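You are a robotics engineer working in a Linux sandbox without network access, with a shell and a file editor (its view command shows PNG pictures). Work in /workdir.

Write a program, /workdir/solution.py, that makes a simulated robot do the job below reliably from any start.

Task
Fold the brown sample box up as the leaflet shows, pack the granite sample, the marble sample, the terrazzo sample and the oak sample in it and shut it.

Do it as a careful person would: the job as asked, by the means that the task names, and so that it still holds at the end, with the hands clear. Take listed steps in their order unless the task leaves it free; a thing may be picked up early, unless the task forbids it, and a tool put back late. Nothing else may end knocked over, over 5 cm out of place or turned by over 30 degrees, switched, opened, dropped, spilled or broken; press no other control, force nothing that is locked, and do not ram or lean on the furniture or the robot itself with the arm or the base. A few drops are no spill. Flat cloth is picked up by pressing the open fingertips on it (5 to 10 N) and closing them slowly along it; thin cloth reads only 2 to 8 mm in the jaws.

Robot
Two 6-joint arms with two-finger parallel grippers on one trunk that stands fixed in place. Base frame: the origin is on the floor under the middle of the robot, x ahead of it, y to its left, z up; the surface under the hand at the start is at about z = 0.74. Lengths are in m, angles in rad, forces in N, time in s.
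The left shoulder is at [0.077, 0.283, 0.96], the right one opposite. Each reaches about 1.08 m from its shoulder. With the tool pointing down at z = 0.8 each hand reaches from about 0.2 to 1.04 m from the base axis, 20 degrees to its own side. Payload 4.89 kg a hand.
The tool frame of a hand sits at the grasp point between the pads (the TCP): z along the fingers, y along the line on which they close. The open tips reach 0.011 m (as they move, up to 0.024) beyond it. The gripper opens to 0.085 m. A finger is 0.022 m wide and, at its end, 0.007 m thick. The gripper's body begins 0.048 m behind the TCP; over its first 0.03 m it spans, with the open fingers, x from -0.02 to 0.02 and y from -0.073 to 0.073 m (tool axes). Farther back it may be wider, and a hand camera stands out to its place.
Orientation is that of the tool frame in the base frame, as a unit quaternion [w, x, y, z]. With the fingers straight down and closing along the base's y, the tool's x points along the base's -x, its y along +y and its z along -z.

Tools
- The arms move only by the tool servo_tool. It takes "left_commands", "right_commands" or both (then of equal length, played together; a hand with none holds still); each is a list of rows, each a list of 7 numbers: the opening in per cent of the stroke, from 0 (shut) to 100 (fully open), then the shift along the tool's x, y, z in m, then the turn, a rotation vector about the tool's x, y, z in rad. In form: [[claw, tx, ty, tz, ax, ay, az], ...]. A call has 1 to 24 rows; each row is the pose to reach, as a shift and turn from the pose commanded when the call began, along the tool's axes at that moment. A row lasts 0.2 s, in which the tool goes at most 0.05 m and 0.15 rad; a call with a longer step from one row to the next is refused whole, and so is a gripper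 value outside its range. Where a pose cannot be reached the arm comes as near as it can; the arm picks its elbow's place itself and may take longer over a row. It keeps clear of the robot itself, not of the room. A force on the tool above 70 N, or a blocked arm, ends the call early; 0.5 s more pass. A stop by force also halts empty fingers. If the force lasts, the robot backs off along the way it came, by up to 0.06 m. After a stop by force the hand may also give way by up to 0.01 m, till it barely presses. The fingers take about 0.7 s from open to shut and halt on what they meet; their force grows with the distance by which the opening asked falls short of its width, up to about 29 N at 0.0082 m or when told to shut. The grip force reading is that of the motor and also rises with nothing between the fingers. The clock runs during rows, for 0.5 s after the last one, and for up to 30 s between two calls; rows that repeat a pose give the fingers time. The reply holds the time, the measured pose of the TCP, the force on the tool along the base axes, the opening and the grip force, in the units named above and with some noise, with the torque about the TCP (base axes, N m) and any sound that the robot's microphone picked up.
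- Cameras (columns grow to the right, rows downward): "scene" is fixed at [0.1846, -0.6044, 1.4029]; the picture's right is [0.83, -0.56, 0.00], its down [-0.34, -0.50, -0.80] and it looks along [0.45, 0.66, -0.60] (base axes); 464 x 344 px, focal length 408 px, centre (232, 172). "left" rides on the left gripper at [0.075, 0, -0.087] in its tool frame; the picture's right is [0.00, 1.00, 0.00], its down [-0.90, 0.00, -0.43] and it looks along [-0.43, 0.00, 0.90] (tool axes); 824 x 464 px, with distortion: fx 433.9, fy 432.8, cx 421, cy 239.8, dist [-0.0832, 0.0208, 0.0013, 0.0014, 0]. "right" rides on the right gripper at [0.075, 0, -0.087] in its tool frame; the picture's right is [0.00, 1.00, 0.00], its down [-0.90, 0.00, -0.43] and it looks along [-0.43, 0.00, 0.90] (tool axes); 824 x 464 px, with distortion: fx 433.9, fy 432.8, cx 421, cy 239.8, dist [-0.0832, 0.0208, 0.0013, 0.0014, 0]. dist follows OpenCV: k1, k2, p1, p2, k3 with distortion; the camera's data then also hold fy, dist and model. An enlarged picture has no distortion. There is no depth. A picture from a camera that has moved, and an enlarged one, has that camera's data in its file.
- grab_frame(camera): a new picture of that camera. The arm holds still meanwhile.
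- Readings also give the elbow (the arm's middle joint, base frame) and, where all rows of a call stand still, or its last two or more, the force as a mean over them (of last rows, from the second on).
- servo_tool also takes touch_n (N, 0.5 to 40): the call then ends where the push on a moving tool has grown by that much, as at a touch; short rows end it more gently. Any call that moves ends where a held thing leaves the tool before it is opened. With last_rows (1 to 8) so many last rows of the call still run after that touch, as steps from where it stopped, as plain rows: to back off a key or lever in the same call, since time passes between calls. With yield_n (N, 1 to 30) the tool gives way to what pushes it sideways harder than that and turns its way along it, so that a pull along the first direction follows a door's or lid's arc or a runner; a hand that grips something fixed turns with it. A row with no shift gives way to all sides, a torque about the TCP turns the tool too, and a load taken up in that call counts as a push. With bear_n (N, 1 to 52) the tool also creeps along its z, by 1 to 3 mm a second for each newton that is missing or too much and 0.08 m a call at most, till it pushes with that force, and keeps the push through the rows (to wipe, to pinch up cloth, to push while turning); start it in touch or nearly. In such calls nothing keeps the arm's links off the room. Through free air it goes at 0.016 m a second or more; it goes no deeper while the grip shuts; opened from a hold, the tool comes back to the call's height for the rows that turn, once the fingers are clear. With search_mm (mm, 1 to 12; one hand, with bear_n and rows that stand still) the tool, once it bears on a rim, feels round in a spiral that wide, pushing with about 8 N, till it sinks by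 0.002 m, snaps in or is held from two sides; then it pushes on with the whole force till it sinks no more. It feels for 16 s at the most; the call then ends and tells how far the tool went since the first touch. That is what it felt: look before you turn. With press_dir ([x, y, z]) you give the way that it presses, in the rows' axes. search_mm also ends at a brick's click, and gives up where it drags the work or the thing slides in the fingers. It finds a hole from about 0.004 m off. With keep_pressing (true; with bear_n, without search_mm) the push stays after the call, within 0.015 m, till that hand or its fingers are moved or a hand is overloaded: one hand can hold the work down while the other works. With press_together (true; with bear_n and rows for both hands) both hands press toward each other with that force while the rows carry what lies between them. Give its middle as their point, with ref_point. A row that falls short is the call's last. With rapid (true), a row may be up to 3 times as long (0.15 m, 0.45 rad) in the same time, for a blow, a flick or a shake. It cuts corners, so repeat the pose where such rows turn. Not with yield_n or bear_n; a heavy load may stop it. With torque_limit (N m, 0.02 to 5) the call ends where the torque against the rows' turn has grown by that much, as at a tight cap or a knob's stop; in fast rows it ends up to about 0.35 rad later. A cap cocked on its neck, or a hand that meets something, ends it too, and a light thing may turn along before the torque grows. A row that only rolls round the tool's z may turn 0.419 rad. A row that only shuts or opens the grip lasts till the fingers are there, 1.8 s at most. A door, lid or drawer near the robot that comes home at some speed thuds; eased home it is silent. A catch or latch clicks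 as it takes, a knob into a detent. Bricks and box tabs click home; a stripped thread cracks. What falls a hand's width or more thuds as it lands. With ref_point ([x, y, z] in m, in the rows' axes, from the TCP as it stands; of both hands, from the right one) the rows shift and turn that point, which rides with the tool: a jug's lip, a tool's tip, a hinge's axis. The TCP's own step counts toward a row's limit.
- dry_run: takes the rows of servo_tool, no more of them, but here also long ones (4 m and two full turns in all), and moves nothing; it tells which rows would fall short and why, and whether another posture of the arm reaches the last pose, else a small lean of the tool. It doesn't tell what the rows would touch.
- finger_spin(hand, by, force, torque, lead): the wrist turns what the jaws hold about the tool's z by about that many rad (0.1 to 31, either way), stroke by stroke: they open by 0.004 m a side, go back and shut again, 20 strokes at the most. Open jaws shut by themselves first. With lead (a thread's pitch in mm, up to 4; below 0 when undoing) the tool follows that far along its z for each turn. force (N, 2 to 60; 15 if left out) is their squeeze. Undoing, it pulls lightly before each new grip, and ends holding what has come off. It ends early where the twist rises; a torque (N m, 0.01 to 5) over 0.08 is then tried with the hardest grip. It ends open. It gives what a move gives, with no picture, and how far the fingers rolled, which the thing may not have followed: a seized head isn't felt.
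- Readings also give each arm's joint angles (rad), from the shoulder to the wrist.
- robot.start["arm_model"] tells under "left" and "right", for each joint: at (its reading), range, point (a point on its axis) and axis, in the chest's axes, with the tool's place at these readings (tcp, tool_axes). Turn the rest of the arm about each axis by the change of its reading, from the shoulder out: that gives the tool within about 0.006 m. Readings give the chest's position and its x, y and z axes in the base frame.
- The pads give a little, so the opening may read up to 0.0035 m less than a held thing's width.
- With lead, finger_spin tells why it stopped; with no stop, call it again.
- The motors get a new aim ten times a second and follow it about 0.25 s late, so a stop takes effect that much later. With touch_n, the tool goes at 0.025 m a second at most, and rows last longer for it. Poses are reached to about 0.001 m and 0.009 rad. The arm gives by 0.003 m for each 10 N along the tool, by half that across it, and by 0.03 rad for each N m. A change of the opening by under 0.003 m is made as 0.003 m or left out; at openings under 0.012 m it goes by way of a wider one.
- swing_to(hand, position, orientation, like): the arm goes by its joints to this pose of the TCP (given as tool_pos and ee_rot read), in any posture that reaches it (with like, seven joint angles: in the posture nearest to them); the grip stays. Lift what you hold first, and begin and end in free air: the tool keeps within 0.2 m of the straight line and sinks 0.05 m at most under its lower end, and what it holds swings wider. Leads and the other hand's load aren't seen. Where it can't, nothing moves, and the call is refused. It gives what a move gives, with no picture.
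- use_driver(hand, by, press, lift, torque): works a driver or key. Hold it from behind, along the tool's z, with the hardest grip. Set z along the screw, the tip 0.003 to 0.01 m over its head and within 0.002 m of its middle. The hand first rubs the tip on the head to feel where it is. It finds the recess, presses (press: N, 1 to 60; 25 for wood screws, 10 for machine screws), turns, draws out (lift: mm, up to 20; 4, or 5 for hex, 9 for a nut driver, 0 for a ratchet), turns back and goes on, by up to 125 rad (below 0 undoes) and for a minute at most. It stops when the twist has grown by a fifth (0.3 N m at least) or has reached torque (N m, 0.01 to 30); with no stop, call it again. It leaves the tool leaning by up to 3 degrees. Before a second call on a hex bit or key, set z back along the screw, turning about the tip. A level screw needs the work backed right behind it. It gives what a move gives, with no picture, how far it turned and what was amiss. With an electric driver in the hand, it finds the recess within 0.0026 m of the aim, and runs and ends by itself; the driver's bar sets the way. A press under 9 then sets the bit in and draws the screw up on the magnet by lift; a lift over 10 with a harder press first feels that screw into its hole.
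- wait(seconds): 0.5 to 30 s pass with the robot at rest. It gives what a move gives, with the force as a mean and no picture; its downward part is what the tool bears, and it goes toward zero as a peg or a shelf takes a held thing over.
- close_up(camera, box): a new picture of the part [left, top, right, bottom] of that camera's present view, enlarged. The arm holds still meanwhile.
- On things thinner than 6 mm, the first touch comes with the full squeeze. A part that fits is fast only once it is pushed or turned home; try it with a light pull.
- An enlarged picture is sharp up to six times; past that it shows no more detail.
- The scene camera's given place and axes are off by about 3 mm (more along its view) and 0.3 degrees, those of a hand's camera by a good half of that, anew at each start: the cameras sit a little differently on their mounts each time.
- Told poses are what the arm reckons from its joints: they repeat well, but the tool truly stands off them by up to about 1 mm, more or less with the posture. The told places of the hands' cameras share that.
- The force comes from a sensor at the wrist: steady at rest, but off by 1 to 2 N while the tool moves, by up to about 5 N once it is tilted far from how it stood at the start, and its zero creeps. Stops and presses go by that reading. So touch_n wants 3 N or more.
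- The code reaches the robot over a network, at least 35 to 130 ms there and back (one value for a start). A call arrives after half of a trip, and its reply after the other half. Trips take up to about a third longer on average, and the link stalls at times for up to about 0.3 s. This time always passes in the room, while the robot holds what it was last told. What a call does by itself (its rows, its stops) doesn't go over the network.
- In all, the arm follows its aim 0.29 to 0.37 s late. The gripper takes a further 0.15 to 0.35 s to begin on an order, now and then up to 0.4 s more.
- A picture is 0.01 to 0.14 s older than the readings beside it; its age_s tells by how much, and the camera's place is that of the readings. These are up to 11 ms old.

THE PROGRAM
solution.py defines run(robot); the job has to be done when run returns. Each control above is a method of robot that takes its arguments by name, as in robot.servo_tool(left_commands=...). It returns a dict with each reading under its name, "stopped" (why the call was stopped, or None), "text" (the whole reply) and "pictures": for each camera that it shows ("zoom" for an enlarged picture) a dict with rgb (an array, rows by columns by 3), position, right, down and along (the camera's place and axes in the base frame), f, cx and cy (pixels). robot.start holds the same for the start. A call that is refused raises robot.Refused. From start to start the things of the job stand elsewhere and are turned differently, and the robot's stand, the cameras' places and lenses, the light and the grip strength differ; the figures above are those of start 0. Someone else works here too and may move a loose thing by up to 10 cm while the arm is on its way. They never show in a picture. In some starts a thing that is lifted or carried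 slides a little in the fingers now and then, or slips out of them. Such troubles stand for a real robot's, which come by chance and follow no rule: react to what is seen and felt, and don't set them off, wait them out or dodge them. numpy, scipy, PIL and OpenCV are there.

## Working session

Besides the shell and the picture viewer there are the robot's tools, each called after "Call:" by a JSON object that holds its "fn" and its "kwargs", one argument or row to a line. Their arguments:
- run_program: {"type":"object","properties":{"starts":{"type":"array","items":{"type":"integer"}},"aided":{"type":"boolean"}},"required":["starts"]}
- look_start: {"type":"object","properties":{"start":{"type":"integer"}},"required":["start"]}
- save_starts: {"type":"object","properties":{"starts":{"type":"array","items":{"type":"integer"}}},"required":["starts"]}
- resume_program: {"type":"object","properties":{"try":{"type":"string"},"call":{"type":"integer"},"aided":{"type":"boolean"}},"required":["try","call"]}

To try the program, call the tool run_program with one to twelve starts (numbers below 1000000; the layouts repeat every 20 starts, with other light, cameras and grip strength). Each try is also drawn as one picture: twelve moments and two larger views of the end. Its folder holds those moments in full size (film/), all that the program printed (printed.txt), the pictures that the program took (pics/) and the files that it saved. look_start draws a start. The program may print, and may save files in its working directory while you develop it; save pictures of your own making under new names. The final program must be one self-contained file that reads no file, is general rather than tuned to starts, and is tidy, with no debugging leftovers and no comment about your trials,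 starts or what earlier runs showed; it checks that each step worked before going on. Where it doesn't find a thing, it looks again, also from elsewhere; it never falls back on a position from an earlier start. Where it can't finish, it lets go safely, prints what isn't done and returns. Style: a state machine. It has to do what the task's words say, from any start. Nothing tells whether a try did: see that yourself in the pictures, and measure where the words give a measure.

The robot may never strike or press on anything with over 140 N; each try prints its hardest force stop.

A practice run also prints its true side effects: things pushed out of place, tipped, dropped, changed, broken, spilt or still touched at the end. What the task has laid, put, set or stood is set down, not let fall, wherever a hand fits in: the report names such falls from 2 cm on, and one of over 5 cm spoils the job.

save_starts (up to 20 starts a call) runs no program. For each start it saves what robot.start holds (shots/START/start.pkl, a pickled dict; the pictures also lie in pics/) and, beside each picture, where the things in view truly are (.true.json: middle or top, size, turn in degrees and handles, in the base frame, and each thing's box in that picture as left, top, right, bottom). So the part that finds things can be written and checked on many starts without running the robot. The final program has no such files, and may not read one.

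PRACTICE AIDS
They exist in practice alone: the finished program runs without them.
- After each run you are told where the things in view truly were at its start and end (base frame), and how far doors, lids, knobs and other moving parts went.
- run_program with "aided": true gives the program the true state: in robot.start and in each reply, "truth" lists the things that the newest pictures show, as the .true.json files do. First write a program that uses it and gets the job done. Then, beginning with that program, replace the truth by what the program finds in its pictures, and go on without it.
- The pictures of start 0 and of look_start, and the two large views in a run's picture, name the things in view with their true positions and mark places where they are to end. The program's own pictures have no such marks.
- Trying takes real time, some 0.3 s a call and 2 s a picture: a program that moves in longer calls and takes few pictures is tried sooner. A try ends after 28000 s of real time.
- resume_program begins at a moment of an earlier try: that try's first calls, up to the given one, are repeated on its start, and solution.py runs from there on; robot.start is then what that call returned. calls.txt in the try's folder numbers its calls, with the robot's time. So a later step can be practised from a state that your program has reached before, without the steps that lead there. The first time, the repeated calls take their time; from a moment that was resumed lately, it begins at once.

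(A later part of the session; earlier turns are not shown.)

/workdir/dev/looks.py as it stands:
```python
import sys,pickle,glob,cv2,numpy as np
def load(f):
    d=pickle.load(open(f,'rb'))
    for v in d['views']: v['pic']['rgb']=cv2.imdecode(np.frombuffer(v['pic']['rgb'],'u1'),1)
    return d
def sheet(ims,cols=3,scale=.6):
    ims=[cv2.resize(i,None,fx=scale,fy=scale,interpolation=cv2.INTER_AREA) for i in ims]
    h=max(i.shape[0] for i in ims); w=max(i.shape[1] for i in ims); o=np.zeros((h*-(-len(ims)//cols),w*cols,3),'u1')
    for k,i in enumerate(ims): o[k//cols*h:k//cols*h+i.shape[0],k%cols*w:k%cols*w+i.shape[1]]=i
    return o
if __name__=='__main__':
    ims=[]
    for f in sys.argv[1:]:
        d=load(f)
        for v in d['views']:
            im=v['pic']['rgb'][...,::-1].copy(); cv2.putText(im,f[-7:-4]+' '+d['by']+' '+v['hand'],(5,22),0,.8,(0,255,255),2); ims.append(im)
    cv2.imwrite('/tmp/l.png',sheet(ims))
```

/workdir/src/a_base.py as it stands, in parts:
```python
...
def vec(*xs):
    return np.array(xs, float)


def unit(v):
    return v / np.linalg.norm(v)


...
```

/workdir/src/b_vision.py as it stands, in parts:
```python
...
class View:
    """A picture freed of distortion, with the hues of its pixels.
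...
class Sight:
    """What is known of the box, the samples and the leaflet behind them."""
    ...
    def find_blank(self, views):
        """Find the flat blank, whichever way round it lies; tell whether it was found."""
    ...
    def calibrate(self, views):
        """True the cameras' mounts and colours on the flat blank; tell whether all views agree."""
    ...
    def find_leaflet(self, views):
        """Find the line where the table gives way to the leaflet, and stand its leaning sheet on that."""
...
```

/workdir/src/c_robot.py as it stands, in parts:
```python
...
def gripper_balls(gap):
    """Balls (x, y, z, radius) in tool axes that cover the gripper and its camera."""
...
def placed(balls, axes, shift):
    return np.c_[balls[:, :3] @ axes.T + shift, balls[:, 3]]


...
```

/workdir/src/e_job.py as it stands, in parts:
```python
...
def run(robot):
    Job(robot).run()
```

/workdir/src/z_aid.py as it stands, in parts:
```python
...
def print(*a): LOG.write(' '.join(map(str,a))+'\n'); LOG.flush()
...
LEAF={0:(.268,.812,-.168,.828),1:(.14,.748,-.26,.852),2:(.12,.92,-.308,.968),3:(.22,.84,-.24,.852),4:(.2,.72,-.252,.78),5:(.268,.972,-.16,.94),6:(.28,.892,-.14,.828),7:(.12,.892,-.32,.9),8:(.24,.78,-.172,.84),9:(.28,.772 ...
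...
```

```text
truly, at the end (base frame, m): brown sample box middle [0.639, 0.006, 0.741], turned -165.0 degrees; brown sample box wall top middle [0.617, 0.087, 0.79], turned to 92.4 degrees (shut 90.0, open 0.0); brown sample box right back ear middle [0.599, -0.091, 0.766], turned to 89.4 degrees (shut 90.0, open 0.0); brown sample box right front ear middle [0.557, 0.07, 0.766], turned to 89.6 degrees (shut 90.0, open 0.0); brown sample box lid flap middle [0.62, 0.079, 0.771], turned to 87.2 degrees (shut 90.0, open 0.0); brown sample box lid middle [0.641, -0.001, 0.791], turned to 92.4 degrees (shut 90.0, open 0.0); brown sample box back wall middle [0.662, -0.079, 0.766], turned to 87.4 degrees (shut 90.0, open 0.0); brown sample box front wall middle [0.617, 0.09, 0.766], turned to 89.4 degrees (shut 90.0, open 0.0); brown sample box inner wall middle [0.618, 0.083, 0.766], turned to 86.8 degrees (shut 90.0, open 0.0); brown sample box right lid wing middle [0.555, -0.02, 0.772], turned to 87.8 degrees (shut 90.0, open 0.0); brown sample box right side middle [0.551, -0.018, 0.766], turned to 89.4 degrees (shut 90.0, open 0.0); brown sample box left lid wing middle [0.725, 0.025, 0.772], turned to 87.8 degrees (shut 90.0, open 0.0); brown sample box left side middle [0.728, 0.03, 0.766], turned to 89.4 degrees (shut 90.0, open 0.0); leaflet middle [0.998, -0.147, 0.873], turned -78.0 degrees
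truly, parts that move: brown sample box right lid wing turns from 90 (shut) to 0 (open) degrees: 0 at the start, -0.4 to 107.8 on the way, 87.8 at the end; brown sample box lid flap turns from 90 (shut) to 0 (open) degrees: 0 at the start, 0 to 106.8 on the way, 87.2 at the end; brown sample box lid turns from 90 (shut) to 0 (open) degrees: 0 at the start, -0.8 to 92.4 on the way, 92.4 at the end; brown sample box left front ear turns from 90 (shut) to 0 (open) degrees: -0 at the start, -0 to 150.8 on the way, 89.6 at the end; brown sample box inner wall turns from 90 (shut) to 0 (open) degrees: 0 at the start, 0 to 121.9 on the way, 86.8 at the end; brown sample box wall top turns from 90 (shut) to 0 (open) degrees: -0 at the start, -0 to 94.5 on the way, 92.4 at the end; brown sample box front wall turns from 90 (shut) to 0 (open) degrees: -0 at the start, -0.2 to 90.8 on the way, 89.4 at the end; brown sample box right back ear turns from 90 (shut) to 0 (open) degrees: 0 at the start, -0.2 to 150.9 on the way, 89.4 at the end

start 158: the program ran to its end; ended at 872 s after 454 calls; force stops 0; side effects: none; picture: runs/039_start158/film.png
truly, at the start (base frame, m): brown sample box middle [0.617, 0.007, 0.741], turned 12.0 degrees; granite sample middle [0.823, 0.177, 0.75], turned 167.0 degrees; brown sample box inside top [0.616, 0.009, 0.743], turned 12.0 degrees; marble sample middle [0.735, 0.444, 0.75], turned -49.0 degrees; terrazzo sample middle [0.871, -0.227, 0.75], turned -165.0 degrees; oak sample middle [0.644, -0.389, 0.75], turned -165.0 degrees; brown sample box lid flap middle [0.553, 0.32, 0.741], turned to 0.0 degrees (shut 90.0, open 0.0); brown sample box lid middle [0.573, 0.22, 0.741], turned to 0.0 degrees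 (shut 90.0, open 0.0); brown sample box left lid wing middle [0.469, 0.202, 0.741], turned to 0.0 degrees (shut 90.0, open 0.0); brown sample box right lid wing middle [0.676, 0.245, 0.741], turned to 0.0 degrees (shut 90.0, open 0.0); brown sample box back wall middle [0.594, 0.116, 0.741], turned to -0.0 degrees (shut 90.0, open 0.0); brown sample box left back ear middle [0.481, 0.093, 0.741], turned to 0.0 degrees (shut 90.0, open 0.0); brown sample box right back ear middle [0.708, 0.139, 0.741], turned to 0.0 degrees (shut 90.0, open 0.0); brown sample box left front ear middle [0.525, -0.126, 0.741], turned to -0.0 degrees (shut 90.0, open 0.0); brown sample box inner wall middle [0.65, -0.156, 0.741], turned to -0.0 degrees (shut 90.0, open 0.0); brown sample box wall top middle [0.644, -0.129, 0.741], turned to -0.0 degrees (shut 90.0, open 0.0)
truly, at the end (base frame, m): brown sample box middle [0.624, 0.007, 0.741], turned 12.0 degrees; brown sample box wall top middle [0.642, -0.075, 0.79], turned to 93.2 degrees (shut 90.0, open 0.0); brown sample box left front ear middle [0.58, -0.088, 0.766], turned to 89.6 degrees (shut 90.0, open 0.0); brown sample box left back ear middle [0.544, 0.075, 0.766], turned to 89.4 degrees (shut 90.0, open 0.0); brown sample box lid flap middle [0.64, -0.067, 0.77], turned to 87.2 degrees (shut 90.0, open 0.0); brown sample box front wall middle [0.642, -0.078, 0.766], turned to 89.4 degrees (shut 90.0, open 0.0); brown sample box back wall middle [0.606, 0.093, 0.766], turned to 87.7 degrees (shut 90.0, open 0.0); brown sample box lid middle [0.623, 0.014, 0.79], turned to 92.5 degrees (shut 90.0, open 0.0); brown sample box inner wall middle [0.641, -0.071, 0.766], turned to 86.0 degrees (shut 90.0, open 0.0); brown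 sample box left lid wing middle [0.538, -0.008, 0.771], turned to 87.8 degrees (shut 90.0, open 0.0); brown sample box left side middle [0.535, -0.012, 0.766], turned to 89.7 degrees (shut 90.0, open 0.0); brown sample box right side middle [0.714, 0.026, 0.766], turned to 89.5 degrees (shut 90.0, open 0.0)
truly, parts that move: brown sample box lid flap turns from 90 (shut) to 0 (open) degrees: 0 at the start, 0 to 107.6 on the way, 87.2 at the end; brown sample box lid turns from 90 (shut) to 0 (open) degrees: 0 at the start, -0.9 to 92.5 on the way, 92.5 at the end; brown sample box left lid wing turns from 90 (shut) to 0 (open) degrees: 0 at the start, -1 to 107.7 on the way, 87.8 at the end; brown sample box right lid wing turns from 90 (shut) to 0 (open) degrees: 0 at the start, 0 to 107.5 on the way, 87.8 at the end; brown sample box back wall turns from 90 (shut) to 0 (open) degrees: -0 at the start, -1.5 to 90.5 on the way, 87.7 at the end; brown sample box left back ear turns from 90 (shut) to 0 (open) degrees: 0 at the start, -0.9 to 148.9 on the way, 89.4 at the end; brown sample box right back ear turns from 90 (shut) to 0 (open) degrees: 0 at the start, -0.3 to 150.8 on the way, 89.6 at the end; brown sample box left front ear turns from 90 (shut) to 0 (open) degrees: -0 at the start, -0.9 to 151.5 on the way, 89.6 at the end

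start 159: the program ran to its end; ended at 842 s after 456 calls; force stops 0; side effects: none; picture: runs/039_start159/film.png
truly, at the start (base frame, m): brown sample box middle [0.548, -0.139, 0.741], turned -24.0 degrees; granite sample middle [0.794, 0.299, 0.75], turned -153.0 degrees; brown sample box inside top [0.548, -0.138, 0.743], turned -24.0 degrees; marble sample middle [0.619, 0.326, 0.75], turned -8.0 degrees; terrazzo sample middle [0.611, -0.545, 0.75], turned 61.0 degrees; oak sample middle [0.75, -0.39, 0.75], turned 137.0 degrees; brown sample box inner wall middle [0.479, -0.291, 0.741], turned to -0.0 degrees (shut 90.0, open 0.0); brown sample box wall top middle [0.49, -0.266, 0.741], turned to -0.0 degrees (shut 90.0, open 0.0); brown sample box front wall middle [0.502, -0.241, 0.741], turned to -0.0 degrees (shut 90.0, open 0.0); brown sample box right front ear middle [0.607, -0.29, 0.741], turned to -0.0 degrees (shut 90.0, open 0.0); brown sample box left lid wing middle [0.542, 0.105, 0.741], turned to 0.0 degrees (shut 90.0, open 0.0); brown sample box left front ear middle [0.396, -0.194, 0.741], turned to -0.0 degrees (shut 90.0, open 0.0); brown sample box right side middle [0.654, -0.187, 0.741], turned to 0.0 degrees (shut 90.0, open 0.0); brown sample box lid flap middle [0.679, 0.151, 0.741], turned to 0.0 degrees (shut 90.0, open 0.0); brown sample box lid middle [0.638, 0.058, 0.741], turned to 0.0 degrees (shut 90.0, open 0.0); brown sample box left back ear middle [0.488, 0.009, 0.741], turned to 0.0 degrees (shut 90.0, open 0.0)
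truly, at the end (base frame, m): brown sample box middle [0.559, -0.15, 0.741], turned -22.0 degrees; brown sample box wall top middle [0.528, -0.228, 0.79], turned to 92.5 degrees (shut 90.0, open 0.0); brown sample box left back ear middle [0.53, -0.049, 0.766], turned to 89.4 degrees (shut 90.0, open 0.0); brown sample box left front ear middle [0.47, -0.205, 0.766], turned to 89.6 degrees (shut 90.0, open 0.0); brown sample box lid flap middle [0.531, -0.22, 0.77], turned to 87.2 degrees (shut 90.0, open 0.0); brown sample box lid middle [0.561, -0.144, 0.79], turned to 92.4 degrees (shut 90.0, open 0.0); brown sample box back wall middle [0.591, -0.069, 0.766], turned to 87.7 degrees (shut 90.0, open 0.0); brown sample box front wall middle [0.527, -0.231, 0.766], turned to 89.4 degrees (shut 90.0, open 0.0); brown sample box inner wall middle [0.529, -0.224, 0.766], turned to 86.6 degrees (shut 90.0, open 0.0); brown sample box left lid wing middle [0.479, -0.114, 0.771], turned to 87.8 degrees (shut 90.0, open 0.0); brown sample box left side middle [0.474, -0.116, 0.766], turned to 89.5 degrees (shut 90.0, open 0.0); brown sample box right lid wing middle [0.642, -0.179, 0.771], turned to 87.8 degrees (shut 90.0, open 0.0); brown sample box right side middle [0.644, -0.184, 0.766], turned to 89.7 degrees (shut 90.0, open 0.0); leaflet middle [0.873, 0.008, 0.873], turned -99.0 degrees
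truly, parts that move: brown sample box inner wall turns from 90 (shut) to 0 (open) degrees: -0 at the start, -0 to 121.1 on the way, 86.6 at the end; brown sample box wall top turns from 90 (shut) to 0 (open) degrees: -0 at the start, -0 to 94.3 on the way, 92.5 at the end; brown sample box front wall turns from 90 (shut) to 0 (open) degrees: -0 at the start, -0.1 to 90.8 on the way, 89.4 at the end; brown sample box right front ear turns from 90 (shut) to 0 (open) degrees: -0 at the start, -0 to 152.7 on the way, 89.6 at the end; brown sample box left lid wing turns from 90 (shut) to 0 (open) degrees: 0 at the start, 0 to 108 on the way, 87.8 at the end; brown sample box left front ear turns from 90 (shut) to 0 (open) degrees: -0 at the start, -0 to 150.6 on the way, 89.6 at the end; brown sample box right side turns from 90 (shut) to 0 (open) degrees: 0 at the start, 0 to 133.6 on the way, 89.7 at the end; brown sample box lid flap turns from 90 (shut) to 0 (open) degrees: 0 at the start, 0 to 107.8 on the way, 87.2 at the end

start 162: the program ran to its end; ended at 969 s after 528 calls; force stops 0; side effects: none; picture: runs/039_start162/film.png
truly, at the start (base frame, m): brown sample box middle [0.639, 0.069, 0.741], turned -7.0 degrees; granite sample middle [0.89, 0.255, 0.75], turned 39.0 degrees; brown sample box inside top [0.64, 0.071, 0.743], turned -7.0 degrees; marble sample middle [0.704, 0.469, 0.75], turned -118.0 degrees; terrazzo sample middle [0.87, -0.113, 0.75], turned -143.0 degrees; oak sample middle [0.733, -0.385, 0.75], turned -162.0 degrees; brown sample box left lid wing middle [0.561, 0.301, 0.741], turned to 0.0 degrees (shut 90.0, open 0.0); brown sample box lid flap middle [0.679, 0.386, 0.741], turned to 0.0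 degrees (shut 90.0, open 0.0); brown sample box lid middle [0.666, 0.285, 0.741], turned to 0.0 degrees (shut 90.0, open 0.0); brown sample box inner wall middle [0.619, -0.096, 0.741], turned to 0.0 degrees (shut 90.0, open 0.0); brown sample box wall top middle [0.622, -0.069, 0.741], turned to -0.0 degrees (shut 90.0, open 0.0); brown sample box left back ear middle [0.538, 0.193, 0.741], turned to 0.0 degrees (shut 90.0, open 0.0); brown sample box front wall middle [0.626, -0.041, 0.741], turned to -0.0 degrees (shut 90.0, open 0.0); brown sample box back wall middle [0.653, 0.18, 0.741], turned to -0.0 degrees (shut 90.0, open 0.0); brown sample box right lid wing middle [0.772, 0.275, 0.741], turned to 0.0 degrees (shut 90.0, open 0.0); brown sample box left front ear middle [0.51, -0.028, 0.741], turned to -0.0 degrees (shut 90.0, open 0.0)
truly, at the end (base frame, m): brown sample box middle [0.645, 0.065, 0.741], turned -6.0 degrees; brown sample box wall top middle [0.637, -0.018, 0.79], turned to 92.1 degrees (shut 90.0, open 0.0); brown sample box left back ear middle [0.59, 0.154, 0.766], turned to 89.4 degrees (shut 90.0, open 0.0); brown sample box left front ear middle [0.575, -0.012, 0.766], turned to 89.6 degrees (shut 90.0, open 0.0); brown sample box lid middle [0.646, 0.072, 0.791], turned to 92.5 degrees (shut 90.0, open 0.0); brown sample box lid flap middle [0.638, -0.01, 0.771], turned to 87.1 degrees (shut 90.0, open 0.0); brown sample box back wall middle [0.654, 0.152, 0.766], turned to 87.4 degrees (shut 90.0, open 0.0); brown sample box front wall middle [0.636, -0.022, 0.766], turned to 89.4 degrees (shut 90.0, open 0.0); brown sample box inner wall middle [0.637, -0.014, 0.766], turned to 87.1 degrees (shut 90.0, open 0.0); brown sample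 box left lid wing middle [0.558, 0.078, 0.772], turned to 87.7 degrees (shut 90.0, open 0.0); brown sample box left side middle [0.554, 0.074, 0.766], turned to 89.4 degrees (shut 90.0, open 0.0); brown sample box right lid wing middle [0.733, 0.06, 0.772], turned to 87.7 degrees (shut 90.0, open 0.0); brown sample box right side middle [0.737, 0.056, 0.766], turned to 89.4 degrees (shut 90.0, open 0.0)
truly, parts that move: brown sample box left lid wing turns from 90 (shut) to 0 (open) degrees: 0 at the start, 0 to 107.5 on the way, 87.7 at the end; brown sample box lid flap turns from 90 (shut) to 0 (open) degrees: 0 at the start, 0 to 105.3 on the way, 87.1 at the end; brown sample box lid turns from 90 (shut) to 0 (open) degrees: 0 at the start, -0.8 to 92.5 on the way, 92.5 at the end; brown sample box inner wall turns from 90 (shut) to 0 (open) degrees: 0 at the start, 0 to 121.4 on the way, 87.1 at the end; brown sample box wall top turns from 90 (shut) to 0 (open) degrees: -0 at the start, -0 to 94.4 on the way, 92.1 at the end; brown sample box left back ear turns from 90 (shut) to 0 (open) degrees: 0 at the start, -0.2 to 152.4 on the way, 89.4 at the end; brown sample box front wall turns from 90 (shut) to 0 (open) degrees: -0 at the start, -0.1 to 90.8 on the way, 89.4 at the end; brown sample box back wall turns from 90 (shut) to 0 (open) degrees: -0 at the start, -1.4 to 90.5 on the way, 87.4 at the end

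start 164: the program ran to its end; ended at 837 s after 449 calls; force stops 0; side effects: none; picture: runs/039_start164/film.png
truly, at the start (base frame, m): brown sample box middle [0.533, -0.074, 0.741], turned 17.0 degrees; granite sample middle [0.545, 0.324, 0.75], turned 66.0 degrees; brown sample box inside top [0.533, -0.073, 0.743], turned 17.0 degrees; marble sample middle [0.665, 0.159, 0.75], turned 11.0 degrees; terrazzo sample middle [0.471, -0.412, 0.75], turned 117.0 degrees; oak sample middle [0.648, -0.331, 0.75], turned -75.0 degrees; brown sample box right lid wing middle [0.568, 0.168, 0.741], turned to 0.0 degrees (shut 90.0, open 0.0); brown sample box lid middle [0.468, 0.133, 0.741], turned to 0.0 degrees (shut 90.0, open 0.0); brown sample box lid flap middle [0.438, 0.23, 0.741], turned to 0.0 degrees (shut 90.0, open 0.0); brown sample box right back ear middle [0.611, 0.066, 0.741], turned to 0.0 degrees (shut 90.0, open 0.0); brown sample box back wall middle [0.5, 0.032, 0.741], turned to -0.0 degrees (shut 90.0, open 0.0); brown sample box left lid wing middle [0.366, 0.104, 0.741], turned to 0.0 degrees (shut 90.0, open 0.0); brown sample box inner wall middle [0.583, -0.233, 0.741], turned to -0.0 degrees (shut 90.0, open 0.0); brown sample box left back ear middle [0.389, -0.003, 0.741], turned to 0.0 degrees (shut 90.0, open 0.0); brown sample box right side middle [0.644, -0.039, 0.741], turned to 0.0 degrees (shut 90.0, open 0.0); brown sample box wall top middle [0.575, -0.207, 0.741], turned to -0.0 degrees (shut 90.0, open 0.0)
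truly, at the end (base frame, m): brown sample box middle [0.545, -0.076, 0.741], turned 16.0 degrees; brown sample box wall top middle [0.568, -0.156, 0.79], turned to 93.2 degrees (shut 90.0, open 0.0); brown sample box left back ear middle [0.461, -0.013, 0.766], turned to 89.4 degrees (shut 90.0, open 0.0); brown sample box left front ear middle [0.508, -0.173, 0.766], turned to 89.6 degrees (shut 90.0, open 0.0); brown sample box lid flap middle [0.566, -0.148, 0.77], turned to 87.0 degrees (shut 90.0, open 0.0); brown sample box lid middle [0.543, -0.069, 0.791], turned to 92.6 degrees (shut 90.0, open 0.0); brown sample box back wall middle [0.521, 0.009, 0.766], turned to 87.4 degrees (shut 90.0, open 0.0); brown sample box front wall middle [0.569, -0.159, 0.766], turned to 89.4 degrees (shut 90.0, open 0.0); brown sample box inner wall middle [0.567, -0.153, 0.766], turned to 86.0 degrees (shut 90.0, open 0.0); brown sample box left lid wing middle [0.46, -0.096, 0.772], turned to 87.8 degrees (shut 90.0, open 0.0); brown sample box left side middle [0.457, -0.101, 0.766], turned to 89.8 degrees (shut 90.0, open 0.0); brown sample box right lid wing middle [0.628, -0.048, 0.772], turned to 87.8 degrees (shut 90.0, open 0.0); brown sample box right side middle [0.633, -0.051, 0.766], turned to 89.5 degrees (shut 90.0, open 0.0); leaflet middle [0.843, -0.045, 0.873], turned -83.0 degrees
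truly, parts that move: brown sample box right lid wing turns from 90 (shut) to 0 (open) degrees: 0 at the start, -0.6 to 107.5 on the way, 87.8 at the end; brown sample box lid turns from 90 (shut) to 0 (open) degrees: 0 at the start, -0.9 to 92.6 on the way, 92.6 at the end; brown sample box lid flap turns from 90 (shut) to 0 (open) degrees: 0 at the start, 0 to 106.1 on the way, 87 at the end; brown sample box right back ear turns from 90 (shut) to 0 (open) degrees: 0 at the start, -0.2 to 150.9 on the way, 89.5 at the end; brown sample box back wall turns from 90 (shut) to 0 (open) degrees: -0 at the start, -1.6 to 90.5 on the way, 87.4 at the end; brown sample box left lid wing turns from 90 (shut) to 0 (open) degrees: 0 at the start, -0.2 to 107.8 on the way, 87.8 at the end; brown sample box inner wall turns from 90 (shut) to 0 (open) degrees: -0 at the start, -0 to 125.1 on the way, 86 at the end; brown sample box left back ear turns from 90 (shut) to 0 (open) degrees: 0 at the start, -0.3 to 152.1 on the way, 89.4 at the end

start 166: the program ran to its end; ended at 867 s after 450 calls; force stops 0; side effects: none; picture: runs/039_start166/film.png
truly, at the start (base frame, m): brown sample box middle [0.562, 0.185, 0.741], turned 141.0 degrees; granite sample middle [0.683, 0.487, 0.75], turned -27.0 degrees; brown sample box inside top [0.56, 0.183, 0.743], turned 141.0 degrees; marble sample middle [0.77, 0.336, 0.75], turned 165.0 degrees; terrazzo sample middle [0.867, -0.32, 0.75], turned -26.0 degrees; oak sample middle [0.59, -0.308, 0.75], turned 62.0 degrees; brown sample box inner wall middle [0.667, 0.314, 0.741], turned to -0.0 degrees (shut 90.0, open 0.0); brown sample box wall top middle [0.65, 0.292, 0.741], turned to -0.0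 degrees (shut 90.0, open 0.0); brown sample box front wall middle [0.632, 0.271, 0.741], turned to -0.0 degrees (shut 90.0, open 0.0); brown sample box right front ear middle [0.543, 0.345, 0.741], turned to -0.0 degrees (shut 90.0, open 0.0); brown sample box left front ear middle [0.723, 0.198, 0.741], turned to -0.0 degrees (shut 90.0, open 0.0); brown sample box left lid wing middle [0.504, -0.053, 0.741], turned to 0.0 degrees (shut 90.0, open 0.0); brown sample box right side middle [0.472, 0.258, 0.741], turned to 0.0 degrees (shut 90.0, open 0.0); brown sample box left back ear middle [0.581, 0.026, 0.741], turned to 0.0 degrees (shut 90.0, open 0.0); brown sample box left side middle [0.651, 0.111, 0.741], turned to -0.0 degrees (shut 90.0, open 0.0); brown sample box lid middle [0.424, 0.017, 0.741], turned to -0.0 degrees (shut 90.0, open 0.0)
truly, at the end (base frame, m): brown sample box middle [0.574, 0.188, 0.741], turned 141.0 degrees; brown sample box wall top middle [0.627, 0.253, 0.79], turned to 93.2 degrees (shut 90.0, open 0.0); brown sample box right back ear middle [0.471, 0.164, 0.766], turned to 89.5 degrees (shut 90.0, open 0.0); brown sample box lid flap middle [0.622, 0.246, 0.77], turned to 87.8 degrees (shut 90.0, open 0.0); brown sample box front wall middle [0.629, 0.255, 0.766], turned to 89.4 degrees (shut 90.0, open 0.0); brown sample box back wall middle [0.518, 0.121, 0.766], turned to 88.2 degrees (shut 90.0, open 0.0); brown sample box lid middle [0.57, 0.183, 0.79], turned to 92.0 degrees (shut 90.0, open 0.0); brown sample box inner wall middle [0.624, 0.25, 0.766], turned to 86.0 degrees (shut 90.0, open 0.0); brown sample box right lid wing middle [0.504, 0.241, 0.771], turned to 87.8 degrees (shut 90.0, open 0.0); brown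 sample box right side middle [0.503, 0.246, 0.766], turned to 89.8 degrees (shut 90.0, open 0.0); brown sample box left lid wing middle [0.639, 0.13, 0.771], turned to 87.8 degrees (shut 90.0, open 0.0); brown sample box left side middle [0.645, 0.13, 0.766], turned to 89.5 degrees (shut 90.0, open 0.0)
truly, parts that move: brown sample box inner wall turns from 90 (shut) to 0 (open) degrees: -0 at the start, -0 to 122.2 on the way, 86 at the end; brown sample box wall top turns from 90 (shut) to 0 (open) degrees: -0 at the start, -0 to 95 on the way, 93.2 at the end; brown sample box front wall turns from 90 (shut) to 0 (open) degrees: -0 at the start, -0.2 to 90.8 on the way, 89.4 at the end; brown sample box right front ear turns from 90 (shut) to 0 (open) degrees: -0 at the start, -0.4 to 150.5 on the way, 89.6 at the end; brown sample box left front ear turns from 90 (shut) to 0 (open) degrees: -0 at the start, -0.2 to 153.1 on the way, 89.6 at the end; brown sample box left lid wing turns from 90 (shut) to 0 (open) degrees: 0 at the start, -0.6 to 107.2 on the way, 87.8 at the end; brown sample box right side turns from 90 (shut) to 0 (open) degrees: 0 at the start, 0 to 134.3 on the way, 89.8 at the end; brown sample box left back ear turns from 90 (shut) to 0 (open) degrees: 0 at the start, -0.3 to 150.8 on the way, 89.5 at the end

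start 170: the program ran to its end; ended at 937 s after 505 calls; force stops 0; side effects: none; picture: runs/039_start170/film.png
truly, at the start (base frame, m): brown sample box middle [0.533, 0.113, 0.741], turned 1.0 degrees; granite sample middle [0.465, 0.487, 0.75], turned -16.0 degrees; brown sample box inside top [0.533, 0.114, 0.743], turned 1.0 degrees; marble sample middle [0.653, 0.515, 0.75], turned -96.0 degrees; terrazzo sample middle [0.693, -0.159, 0.75], turned -68.0 degrees; oak sample middle [0.397, -0.23, 0.75], turned -10.0 degrees; brown sample box inner wall middle [0.536, -0.054, 0.741], turned to -0.0 degrees (shut 90.0, open 0.0); brown sample box wall top middle [0.535, -0.027, 0.741], turned to -0.0 degrees (shut 90.0, open 0.0); brown sample box lid flap middle [0.528, 0.431, 0.741], turned to 0.0 degrees (shut 90.0, open 0.0); brown sample box front wall middle [0.535, 0.001, 0.741], turned to -0.0 degrees (shut 90.0, open 0.0); brown sample box right front ear middle [0.651, 0.002, 0.741], turned to -0.0 degrees (shut 90.0, open 0.0); brown sample box right lid wing middle [0.635, 0.335, 0.741], turned to 0.0 degrees (shut 90.0, open 0.0); brown sample box left front ear middle [0.419, -0.002, 0.741], turned to -0.0 degrees (shut 90.0, open 0.0); brown sample box lid middle [0.529, 0.33, 0.741], turned to 0.0 degrees (shut 90.0, open 0.0); brown sample box right side middle [0.649, 0.114, 0.741], turned to 0.0 degrees (shut 90.0, open 0.0); brown sample box left side middle [0.417, 0.111, 0.741], turned to 0.0 degrees (shut 90.0, open 0.0)
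truly, at the end (base frame, m): brown sample box middle [0.547, 0.11, 0.741], turned 2.0 degrees; brown sample box wall top middle [0.55, 0.027, 0.79], turned to 92.3 degrees (shut 90.0, open 0.0); brown sample box left back ear middle [0.48, 0.191, 0.766], turned to 89.5 degrees (shut 90.0, open 0.0); brown sample box left front ear middle [0.488, 0.025, 0.766], turned to 89.6 degrees (shut 90.0, open 0.0); brown sample box lid flap middle [0.55, 0.035, 0.771], turned to 88.1 degrees (shut 90.0, open 0.0); brown sample box lid middle [0.547, 0.117, 0.791], turned to 91.7 degrees (shut 90.0, open 0.0); brown sample box back wall middle [0.544, 0.198, 0.766], turned to 88.2 degrees (shut 90.0, open 0.0); brown sample box front wall middle [0.55, 0.024, 0.766], turned to 89.4 degrees (shut 90.0, open 0.0); brown sample box inner wall middle [0.55, 0.031, 0.766], turned to 86.9 degrees (shut 90.0, open 0.0); brown sample box left lid wing middle [0.459, 0.11, 0.772], turned to 87.8 degrees (shut 90.0, open 0.0); brown sample box left side middle [0.455, 0.107, 0.766], turned to 89.4 degrees (shut 90.0, open 0.0); brown sample box right lid wing middle [0.635, 0.117, 0.772], turned to 87.8 degrees (shut 90.0, open 0.0); brown sample box right side middle [0.639, 0.114, 0.766], turned to 89.4 degrees (shut 90.0, open 0.0); leaflet middle [0.811, 0.163, 0.873], turned -102.0 degrees
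truly, parts that move: brown sample box inner wall turns from 90 (shut) to 0 (open) degrees: -0 at the start, -0 to 121.7 on the way, 86.9 at the end; brown sample box wall top turns from 90 (shut) to 0 (open) degrees: -0 at the start, -0 to 94.4 on the way, 92.3 at the end; brown sample box lid flap turns from 90 (shut) to 0 (open) degrees: 0 at the start, 0 to 105.8 on the way, 88.1 at the end; brown sample box front wall turns from 90 (shut) to 0 (open) degrees: -0 at the start, -0.2 to 90.8 on the way, 89.4 at the end; brown sample box right front ear turns from 90 (shut) to 0 (open) degrees: -0 at the start, -0.4 to 153 on the way, 89.6 at the end; brown sample box right lid wing turns from 90 (shut) to 0 (open) degrees: 0 at the start, 0 to 107.4 on the way, 87.8 at the end; brown sample box left front ear turns from 90 (shut) to 0 (open) degrees: -0 at the start, -0 to 151.5 on the way, 89.6 at the end; brown sample box lid turns from 90 (shut) to 0 (open) degrees: 0 at the start, -0.9 to 91.7 on the way, 91.7 at the end
raise_sides: the edge slipped off the finger
```

```bash
cd /workdir; ls runs/039_start155 runs/039_start155/film; ls runs/039_start155/pics | wc -l; sed -n '385,440p' runs/039_start155/calls.txt | cut -c1-130 | paste - - | column -t -s$'\t' | cut -c1-200; for s in 141 143 147 153 155 157 158 159 162 164 166 170; do echo -n "$s: "; grep -c grab_frame runs/039_start$s/calls.txt; done | paste -s
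```

```text
runs/039_start155:
calls.txt
film
film.png
pics
printed.txt
solution.py

runs/039_start155/film:
00_0s.png
01_40s.png
02_79s.png
03_116s.png
04_173s.png
05_253s.png
06_353s.png
07_492s.png
08_679s.png
09_803s.png
10_941s.png
11_1061s.png
188
141: 81	143: 79	147: 89	153: 86	155: 91	157: 87	158: 79	159: 79	162: 91	164: 79	166: 79	170: 86bash: column: command not found
```

```bash
cd /workdir && sed -n '385,445p' runs/039_start155/calls.txt | cut -c1-60 | paste - - - ; ls runs/039_start155/pics | tail -52 | grep png | paste -s
```

```text
385 745.2 s dry_run	386 745.2 s dry_run	387 745.4 s dry_run
388 745.5 s dry_run	389 750.9 s servo_tool	390 751.0 s grab_frame
391 752.3 s servo_tool	392 754.3 s servo_tool	393 756.2 s servo_tool
394 761.4 s servo_tool	395 765.0 s servo_tool	396 766.9 s servo_tool
397 768.3 s servo_tool	398 768.4 s dry_run	399 771.0 s servo_tool
400 771.1 s grab_frame	401 771.2 s grab_frame	402 772.7 s dry_run
403 774.3 s servo_tool	404 774.3 s grab_frame	405 774.5 s grab_frame
406 776.5 s dry_run	407 776.9 s dry_run	408 777.0 s dry_run
409 779.9 s servo_tool	410 781.8 s servo_tool	411 784.4 s servo_tool
412 790.0 s servo_tool	413 792.7 s servo_tool	414 795.3 s servo_tool
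415 795.4 s dry_run	416 797.8 s servo_tool	417 797.9 s grab_frame
418 798.0 s grab_frame	419 800.1 s dry_run	420 800.5 s dry_run
421 800.6 s dry_run	422 803.4 s servo_tool	423 805.3 s servo_tool
424 807.9 s servo_tool	425 813.5 s servo_tool	426 816.5 s servo_tool
427 819.0 s servo_tool	428 819.2 s dry_run	429 821.6 s servo_tool
430 821.7 s grab_frame	431 821.8 s grab_frame	432 824.0 s dry_run
433 824.5 s dry_run	434 824.6 s dry_run	435 827.4 s servo_tool
436 829.3 s servo_tool	437 831.9 s servo_tool	438 837.4 s servo_tool
439 840.2 s servo_tool	440 842.8 s servo_tool	441 842.9 s dry_run
442 845.2 s servo_tool	443 845.3 s grab_frame	444 845.5 s grab_frame
445 847.7 s dry_run		
450_left.png	451_right.png	454_left.png	455_right.png	467_left.png	468_right.png	481_left.png	482_right.png	494_left.png	495_right.png	508_left.png	509_right.png	522_left.png	523_right.png	535_left.png	536_right.png	549_left.png	550_right.png	562_left.png	563_right.png	575_left.png	576_right.png	589_left.png	590_right.png	601_left.png	602_right.png
```

View /workdir/runs/039_start155/film.png

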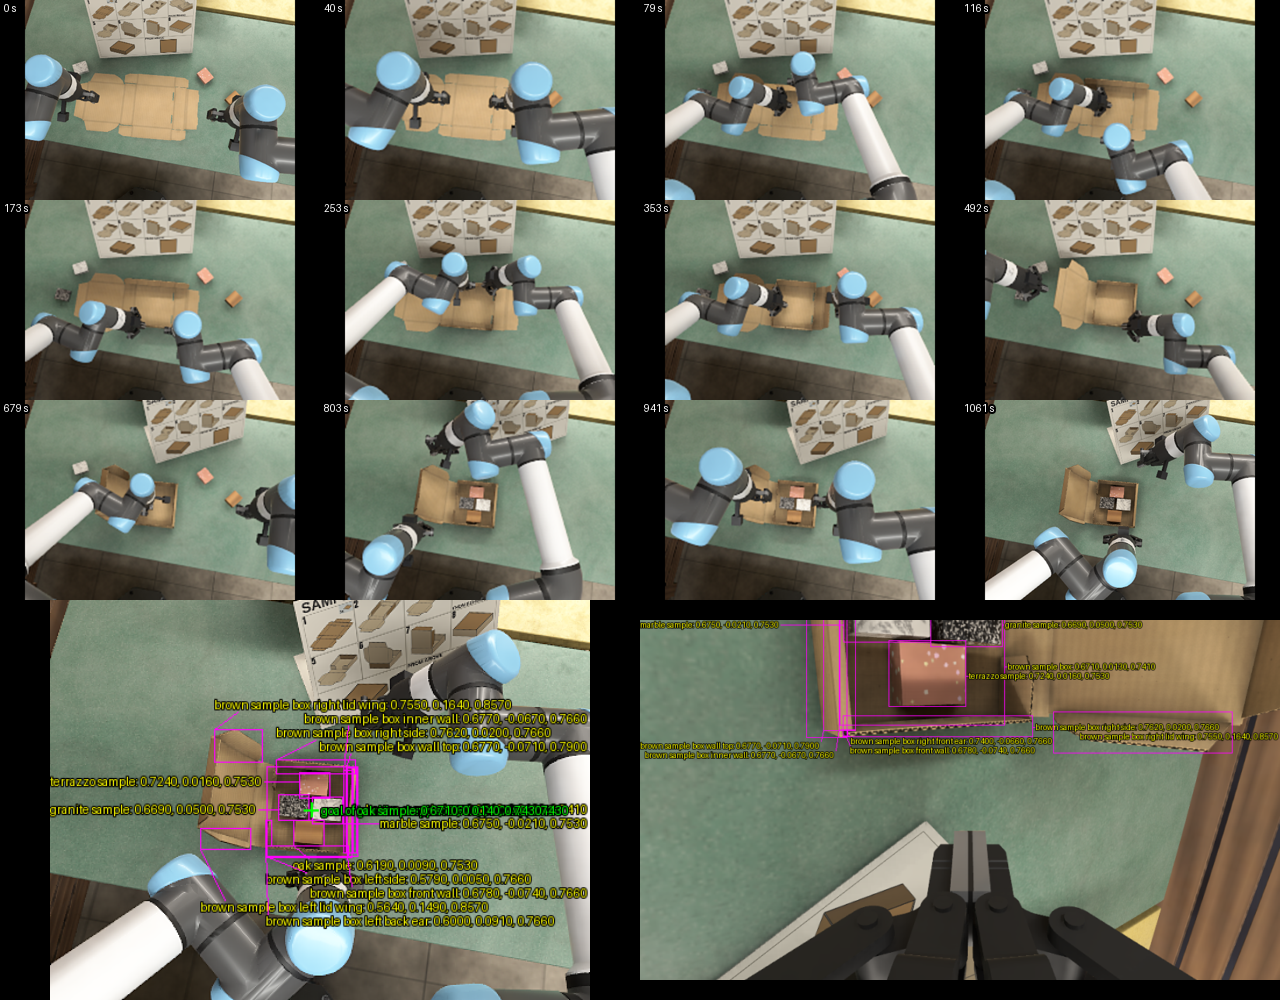

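```bash
cd /workdir && python3 - <<'E'
import cv2,glob,numpy as np
fs=sorted(glob.glob('runs/039_start155/film/*.png')); im=[cv2.imread(fs[i]) for i in (7,8,9,11)]
print(im[0].shape); cv2.imwrite('/tmp/a.png',np.vstack([np.hstack(im[:2]),np.hstack(im[2:])]))
ps=sorted(glob.glob('runs/039_start155/pics/*.png')); print([p.split('/')[-1][:-4] for p in ps])
E
```

```text
(400, 640, 3)
['000_left', '000_right', '000_scene', '002_left', '003_right', '006_left', '007_right', '011_left', '014_left', '016_left', '020_right', '023_right', '025_right', '030_left', '031_right', '043_right', '062_left', '063_right', '076_right', '097_left', '098_right', '101_left', '102_right', '109_right', '126_right', '143_left', '159_left', '171_left', '172_right', '176_left', '177_right', '187_right', '207_left', '208_right', '211_left', '212_right', '222_right', '257_left', '258_right', '261_left', '262_right', '269_left', '288_left', '289_right', '292_left', '293_right', '301_left', '314_left', '332_left', '333_right', '336_left', '337_right', '345_left', '355_left', '362_left', '363_right', '366_left', '367_right', '377_left', '389_left', '390_right', '400_left', '412_left', '413_right', '421_right', '431_left', '432_right', '439_right', '450_left', '451_right', '454_left', '455_right', '467_left', '468_right', '481_left', '482_right', '494_left', '495_right', '508_left', '509_right', '522_left', '523_right', '535_left', '536_right', '549_left', '550_right', '562_left', '563_right', '575_left', '576_right', '589_left', '590_right', '601_left', '602_right']
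```

View /tmp/a.png

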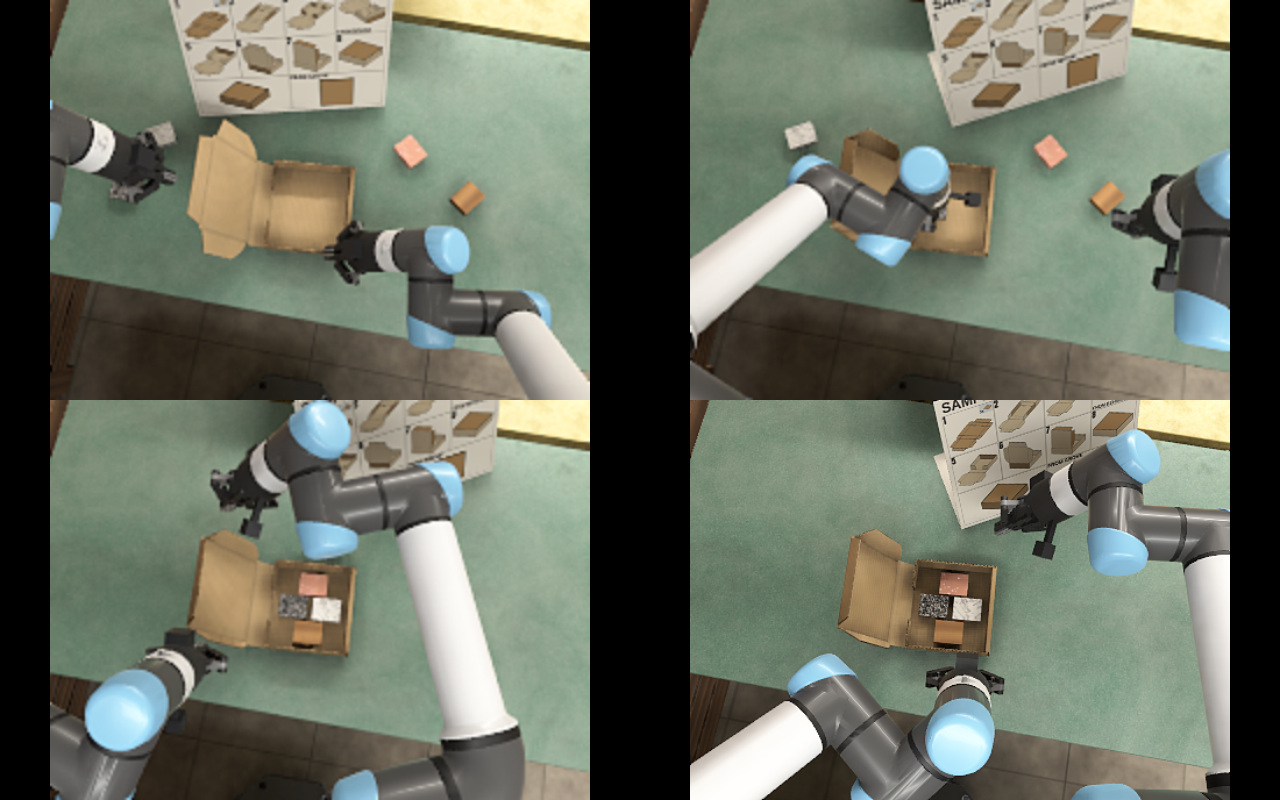

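```bash
cd /workdir && python3 - <<'E'
import cv2,glob,numpy as np
ns='288_left 292_left 301_left 314_left 332_left 333_right 336_left 345_left 355_left 362_left 366_left 367_right'.split()
im=[cv2.putText(cv2.resize(cv2.imread('runs/039_start155/pics/%s.png'%n),(412,232),interpolation=cv2.INTER_AREA),n,(5,18),0,.6,(0,255,255),2) for n in ns]
cv2.imwrite('/tmp/a.png',np.vstack([np.hstack(im[i:i+3]) for i in range(0,12,3)]))
E
awk '$2>480 && $2<690' runs/039_start155/calls.txt | awk '{printf "%s:%s%s ",$1,int($2),substr($4,1,1)}'
```

```text
236:480s 237:482s 238:489w 239:492s 240:493s 241:494s 242:497s 243:498s 244:498d 245:503s 246:503g 247:503g 248:505d 249:506s 250:506g 251:506g 252:509d 253:509d 254:513s 255:516s 256:519s 257:520s 258:520g 259:522d 260:525s 261:528s 262:531s 263:533s 264:538s 265:544w 266:547s 267:549s 268:550s 269:553s 270:553g 271:554d 272:557s 273:560s 274:563s 275:565s 276:571s 277:573s 278:579w 279:581s 280:583s 281:585s 282:586s 283:588s 284:589s 285:589d 286:594s 287:594g 288:594g 289:596d 290:598s 291:598g 292:598g 293:600d 294:600d 295:605s 296:608s 297:610s 298:612s 299:612g 300:616s 301:620s 302:622s 303:626s 304:633w 305:635s 306:637s 307:638s 308:640s 309:640g 310:642s 311:644s 312:645s 313:645d 314:650s 315:650g 316:650g 317:652d 318:654s 319:654g 320:654g 321:656d 322:656d 323:656d 324:656d 325:656d 326:657d 327:657d 328:657d 329:661s 330:661g 331:663s 332:665s 333:667s 334:673s 335:675s 336:679s 337:681s 338:682s 339:682d 340:687s 341:687g 342:687g 343:688d 344:689d 345:689d 346:689d 347:689d 348:689d 349:689d 350:689d 
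```

View /tmp/a.png

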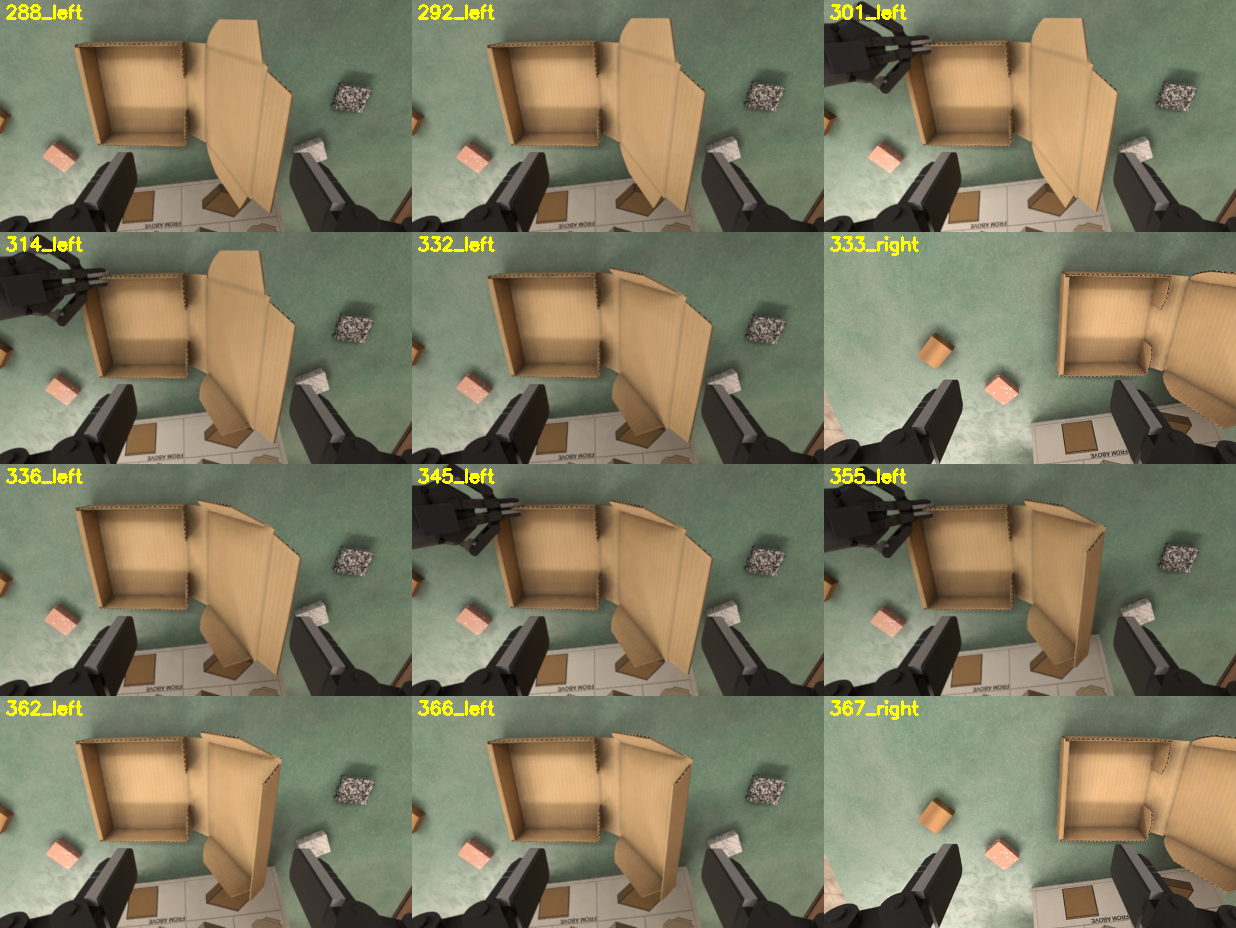

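```bash
cd /workdir && export OMP_NUM_THREADS=1 OPENBLAS_NUM_THREADS=1 && cat runs/039_start155/pics/002_left.json | tr -d '\n ' | cut -c1-600; echo; cat > dev/fv.py <<'E'
"""views from the pics of a run of the final program"""
from vt import *
import json
def pic(f):
    j=json.load(open(f[:-4]+'.json')); j['rgb']=cv2.imread(f)[...,::-1].copy(); return j
def view(s,f,gap=85):
    j=pic(f); hand=f[:-4].split('_')[-1]; r,d,a=(np.array(j[k]) for k in('right','down','along'))
    axes=np.c_[r,d,a]@np.linalg.inv(np.c_[vec(0,1,0),unit(vec(-.9,0,-.43)),unit(vec(-.43,0,.9))]); p=np.array(j['position'])*1000-axes@vec(75,0,-87)
    return View(j,s.cameras[hand],placed(gripper_balls(gap),axes,p))
def files(run): return [f for f in sorted(glob.glob('runs/%s/pics/*.png'%run)) if '/000_' not in f]
def survey(run):
    s=Sight(R); fs=files(run); a=[view(s,f) for f in fs[:4]]; s.find_blank(a); b=[view(s,f) for f in fs[4:10]]; s.calibrate(b); return s,a+b
def leaf(run):
    s,vs=survey(run); s.find_leaflet(vs); n=int(run.split('start')[1])%20; L=s.leaflet; f=L[L[:,2]<741]
    y0,x0,y1,x1=np.array(LEAF[n])*1000
    return '%s found %s true (%d %d)-(%d %d)'%(run,(np.int32(f[0,:2]),np.int32(f[-1,:2])) if len(f) else None,x1,y1,x0,y0)
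if __name__=='__main__':
    with Pool(2) as p:
        for o in p.imap(leaf,[r[5:] for a in sys.argv[1:] for r in sorted(glob.glob('/workdir/runs/'+a)) for r in [r[9:]]]): print(o)
E
cd dev && python3 fv.py '039_start*'
```

```text
{"position":[0.3437,0.2397,1.1767],"right":[0.0016,1.0,-0.0029],"down":[0.9018,-0.0002,0.4321],"along":[0.4321,-0.0033,-0.9018],"f":433.9,"cx":421.0,"cy":239.8,"fy":432.8,"dist":[-0.0832,0.0208,0.0013,0.0014,0],"model":"radial","age_s":0.038}
multiprocessing.pool.RemoteTraceback: 
"""
Traceback (most recent call last):
  File "/workdir/dev/fv.py", line 14, in leaf
    s,vs=survey(run); s.find_leaflet(vs); n=int(run.split('start')[1])%20; L=s.leaflet; f=L[L[:,2]<741]
         ~~~~~~^^^^^
  File "/workdir/dev/fv.py", line 12, in survey
    s=Sight(R); fs=files(run); a=[view(s,f) for f in fs[:4]]; s.find_blank(a); b=[view(s,f) for f in fs[4:10]]; s.calibrate(b); return s,a+b
                                  ~~~~^^^^^
  File "/workdir/dev/fv.py", line 9, in view
    return View(j,s.cameras[hand],placed(gripper_balls(gap),axes,p))
  File "<string>", line 285, in __init__
cv2.error: OpenCV(4.12.0) :-1: error: (-5:Bad argument) in function 'initUndistortRectifyMap'
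> Overload resolution failed:
>  - distCoeffs is not a numpy array, neither a scalar
>  - Expected Ptr<cv::UMat> for argument 'distCoeffs'

"""

The above exception was the direct cause of the following exception:

Traceback (most recent call last):
  File "/workdir/dev/fv.py", line 19, in <module>
    for o in p.imap(leaf,[r[5:] for a in sys.argv[1:] for r in sorted(glob.glob('/workdir/runs/'+a)) for r in [r[9:]]]): print(o)
             ~~~~~~^^^^^^^^^^^^^^^^^^^^^^^^^^^^^^^^^^^^^^^^^^^^^^^^^^^^^^^^^^^^^^^^^^^^^^^^^^^^^^^^^^^^^^^^^^^^^^^^^^^^
cv2.error: OpenCV(4.12.0) :-1: error: (-5:Bad argument) in function 'initUndistortRectifyMap'
> Overload resolution failed:
>  - distCoeffs is not a numpy array, neither a scalar
>  - Expected Ptr<cv::UMat> for argument 'distCoeffs'
```

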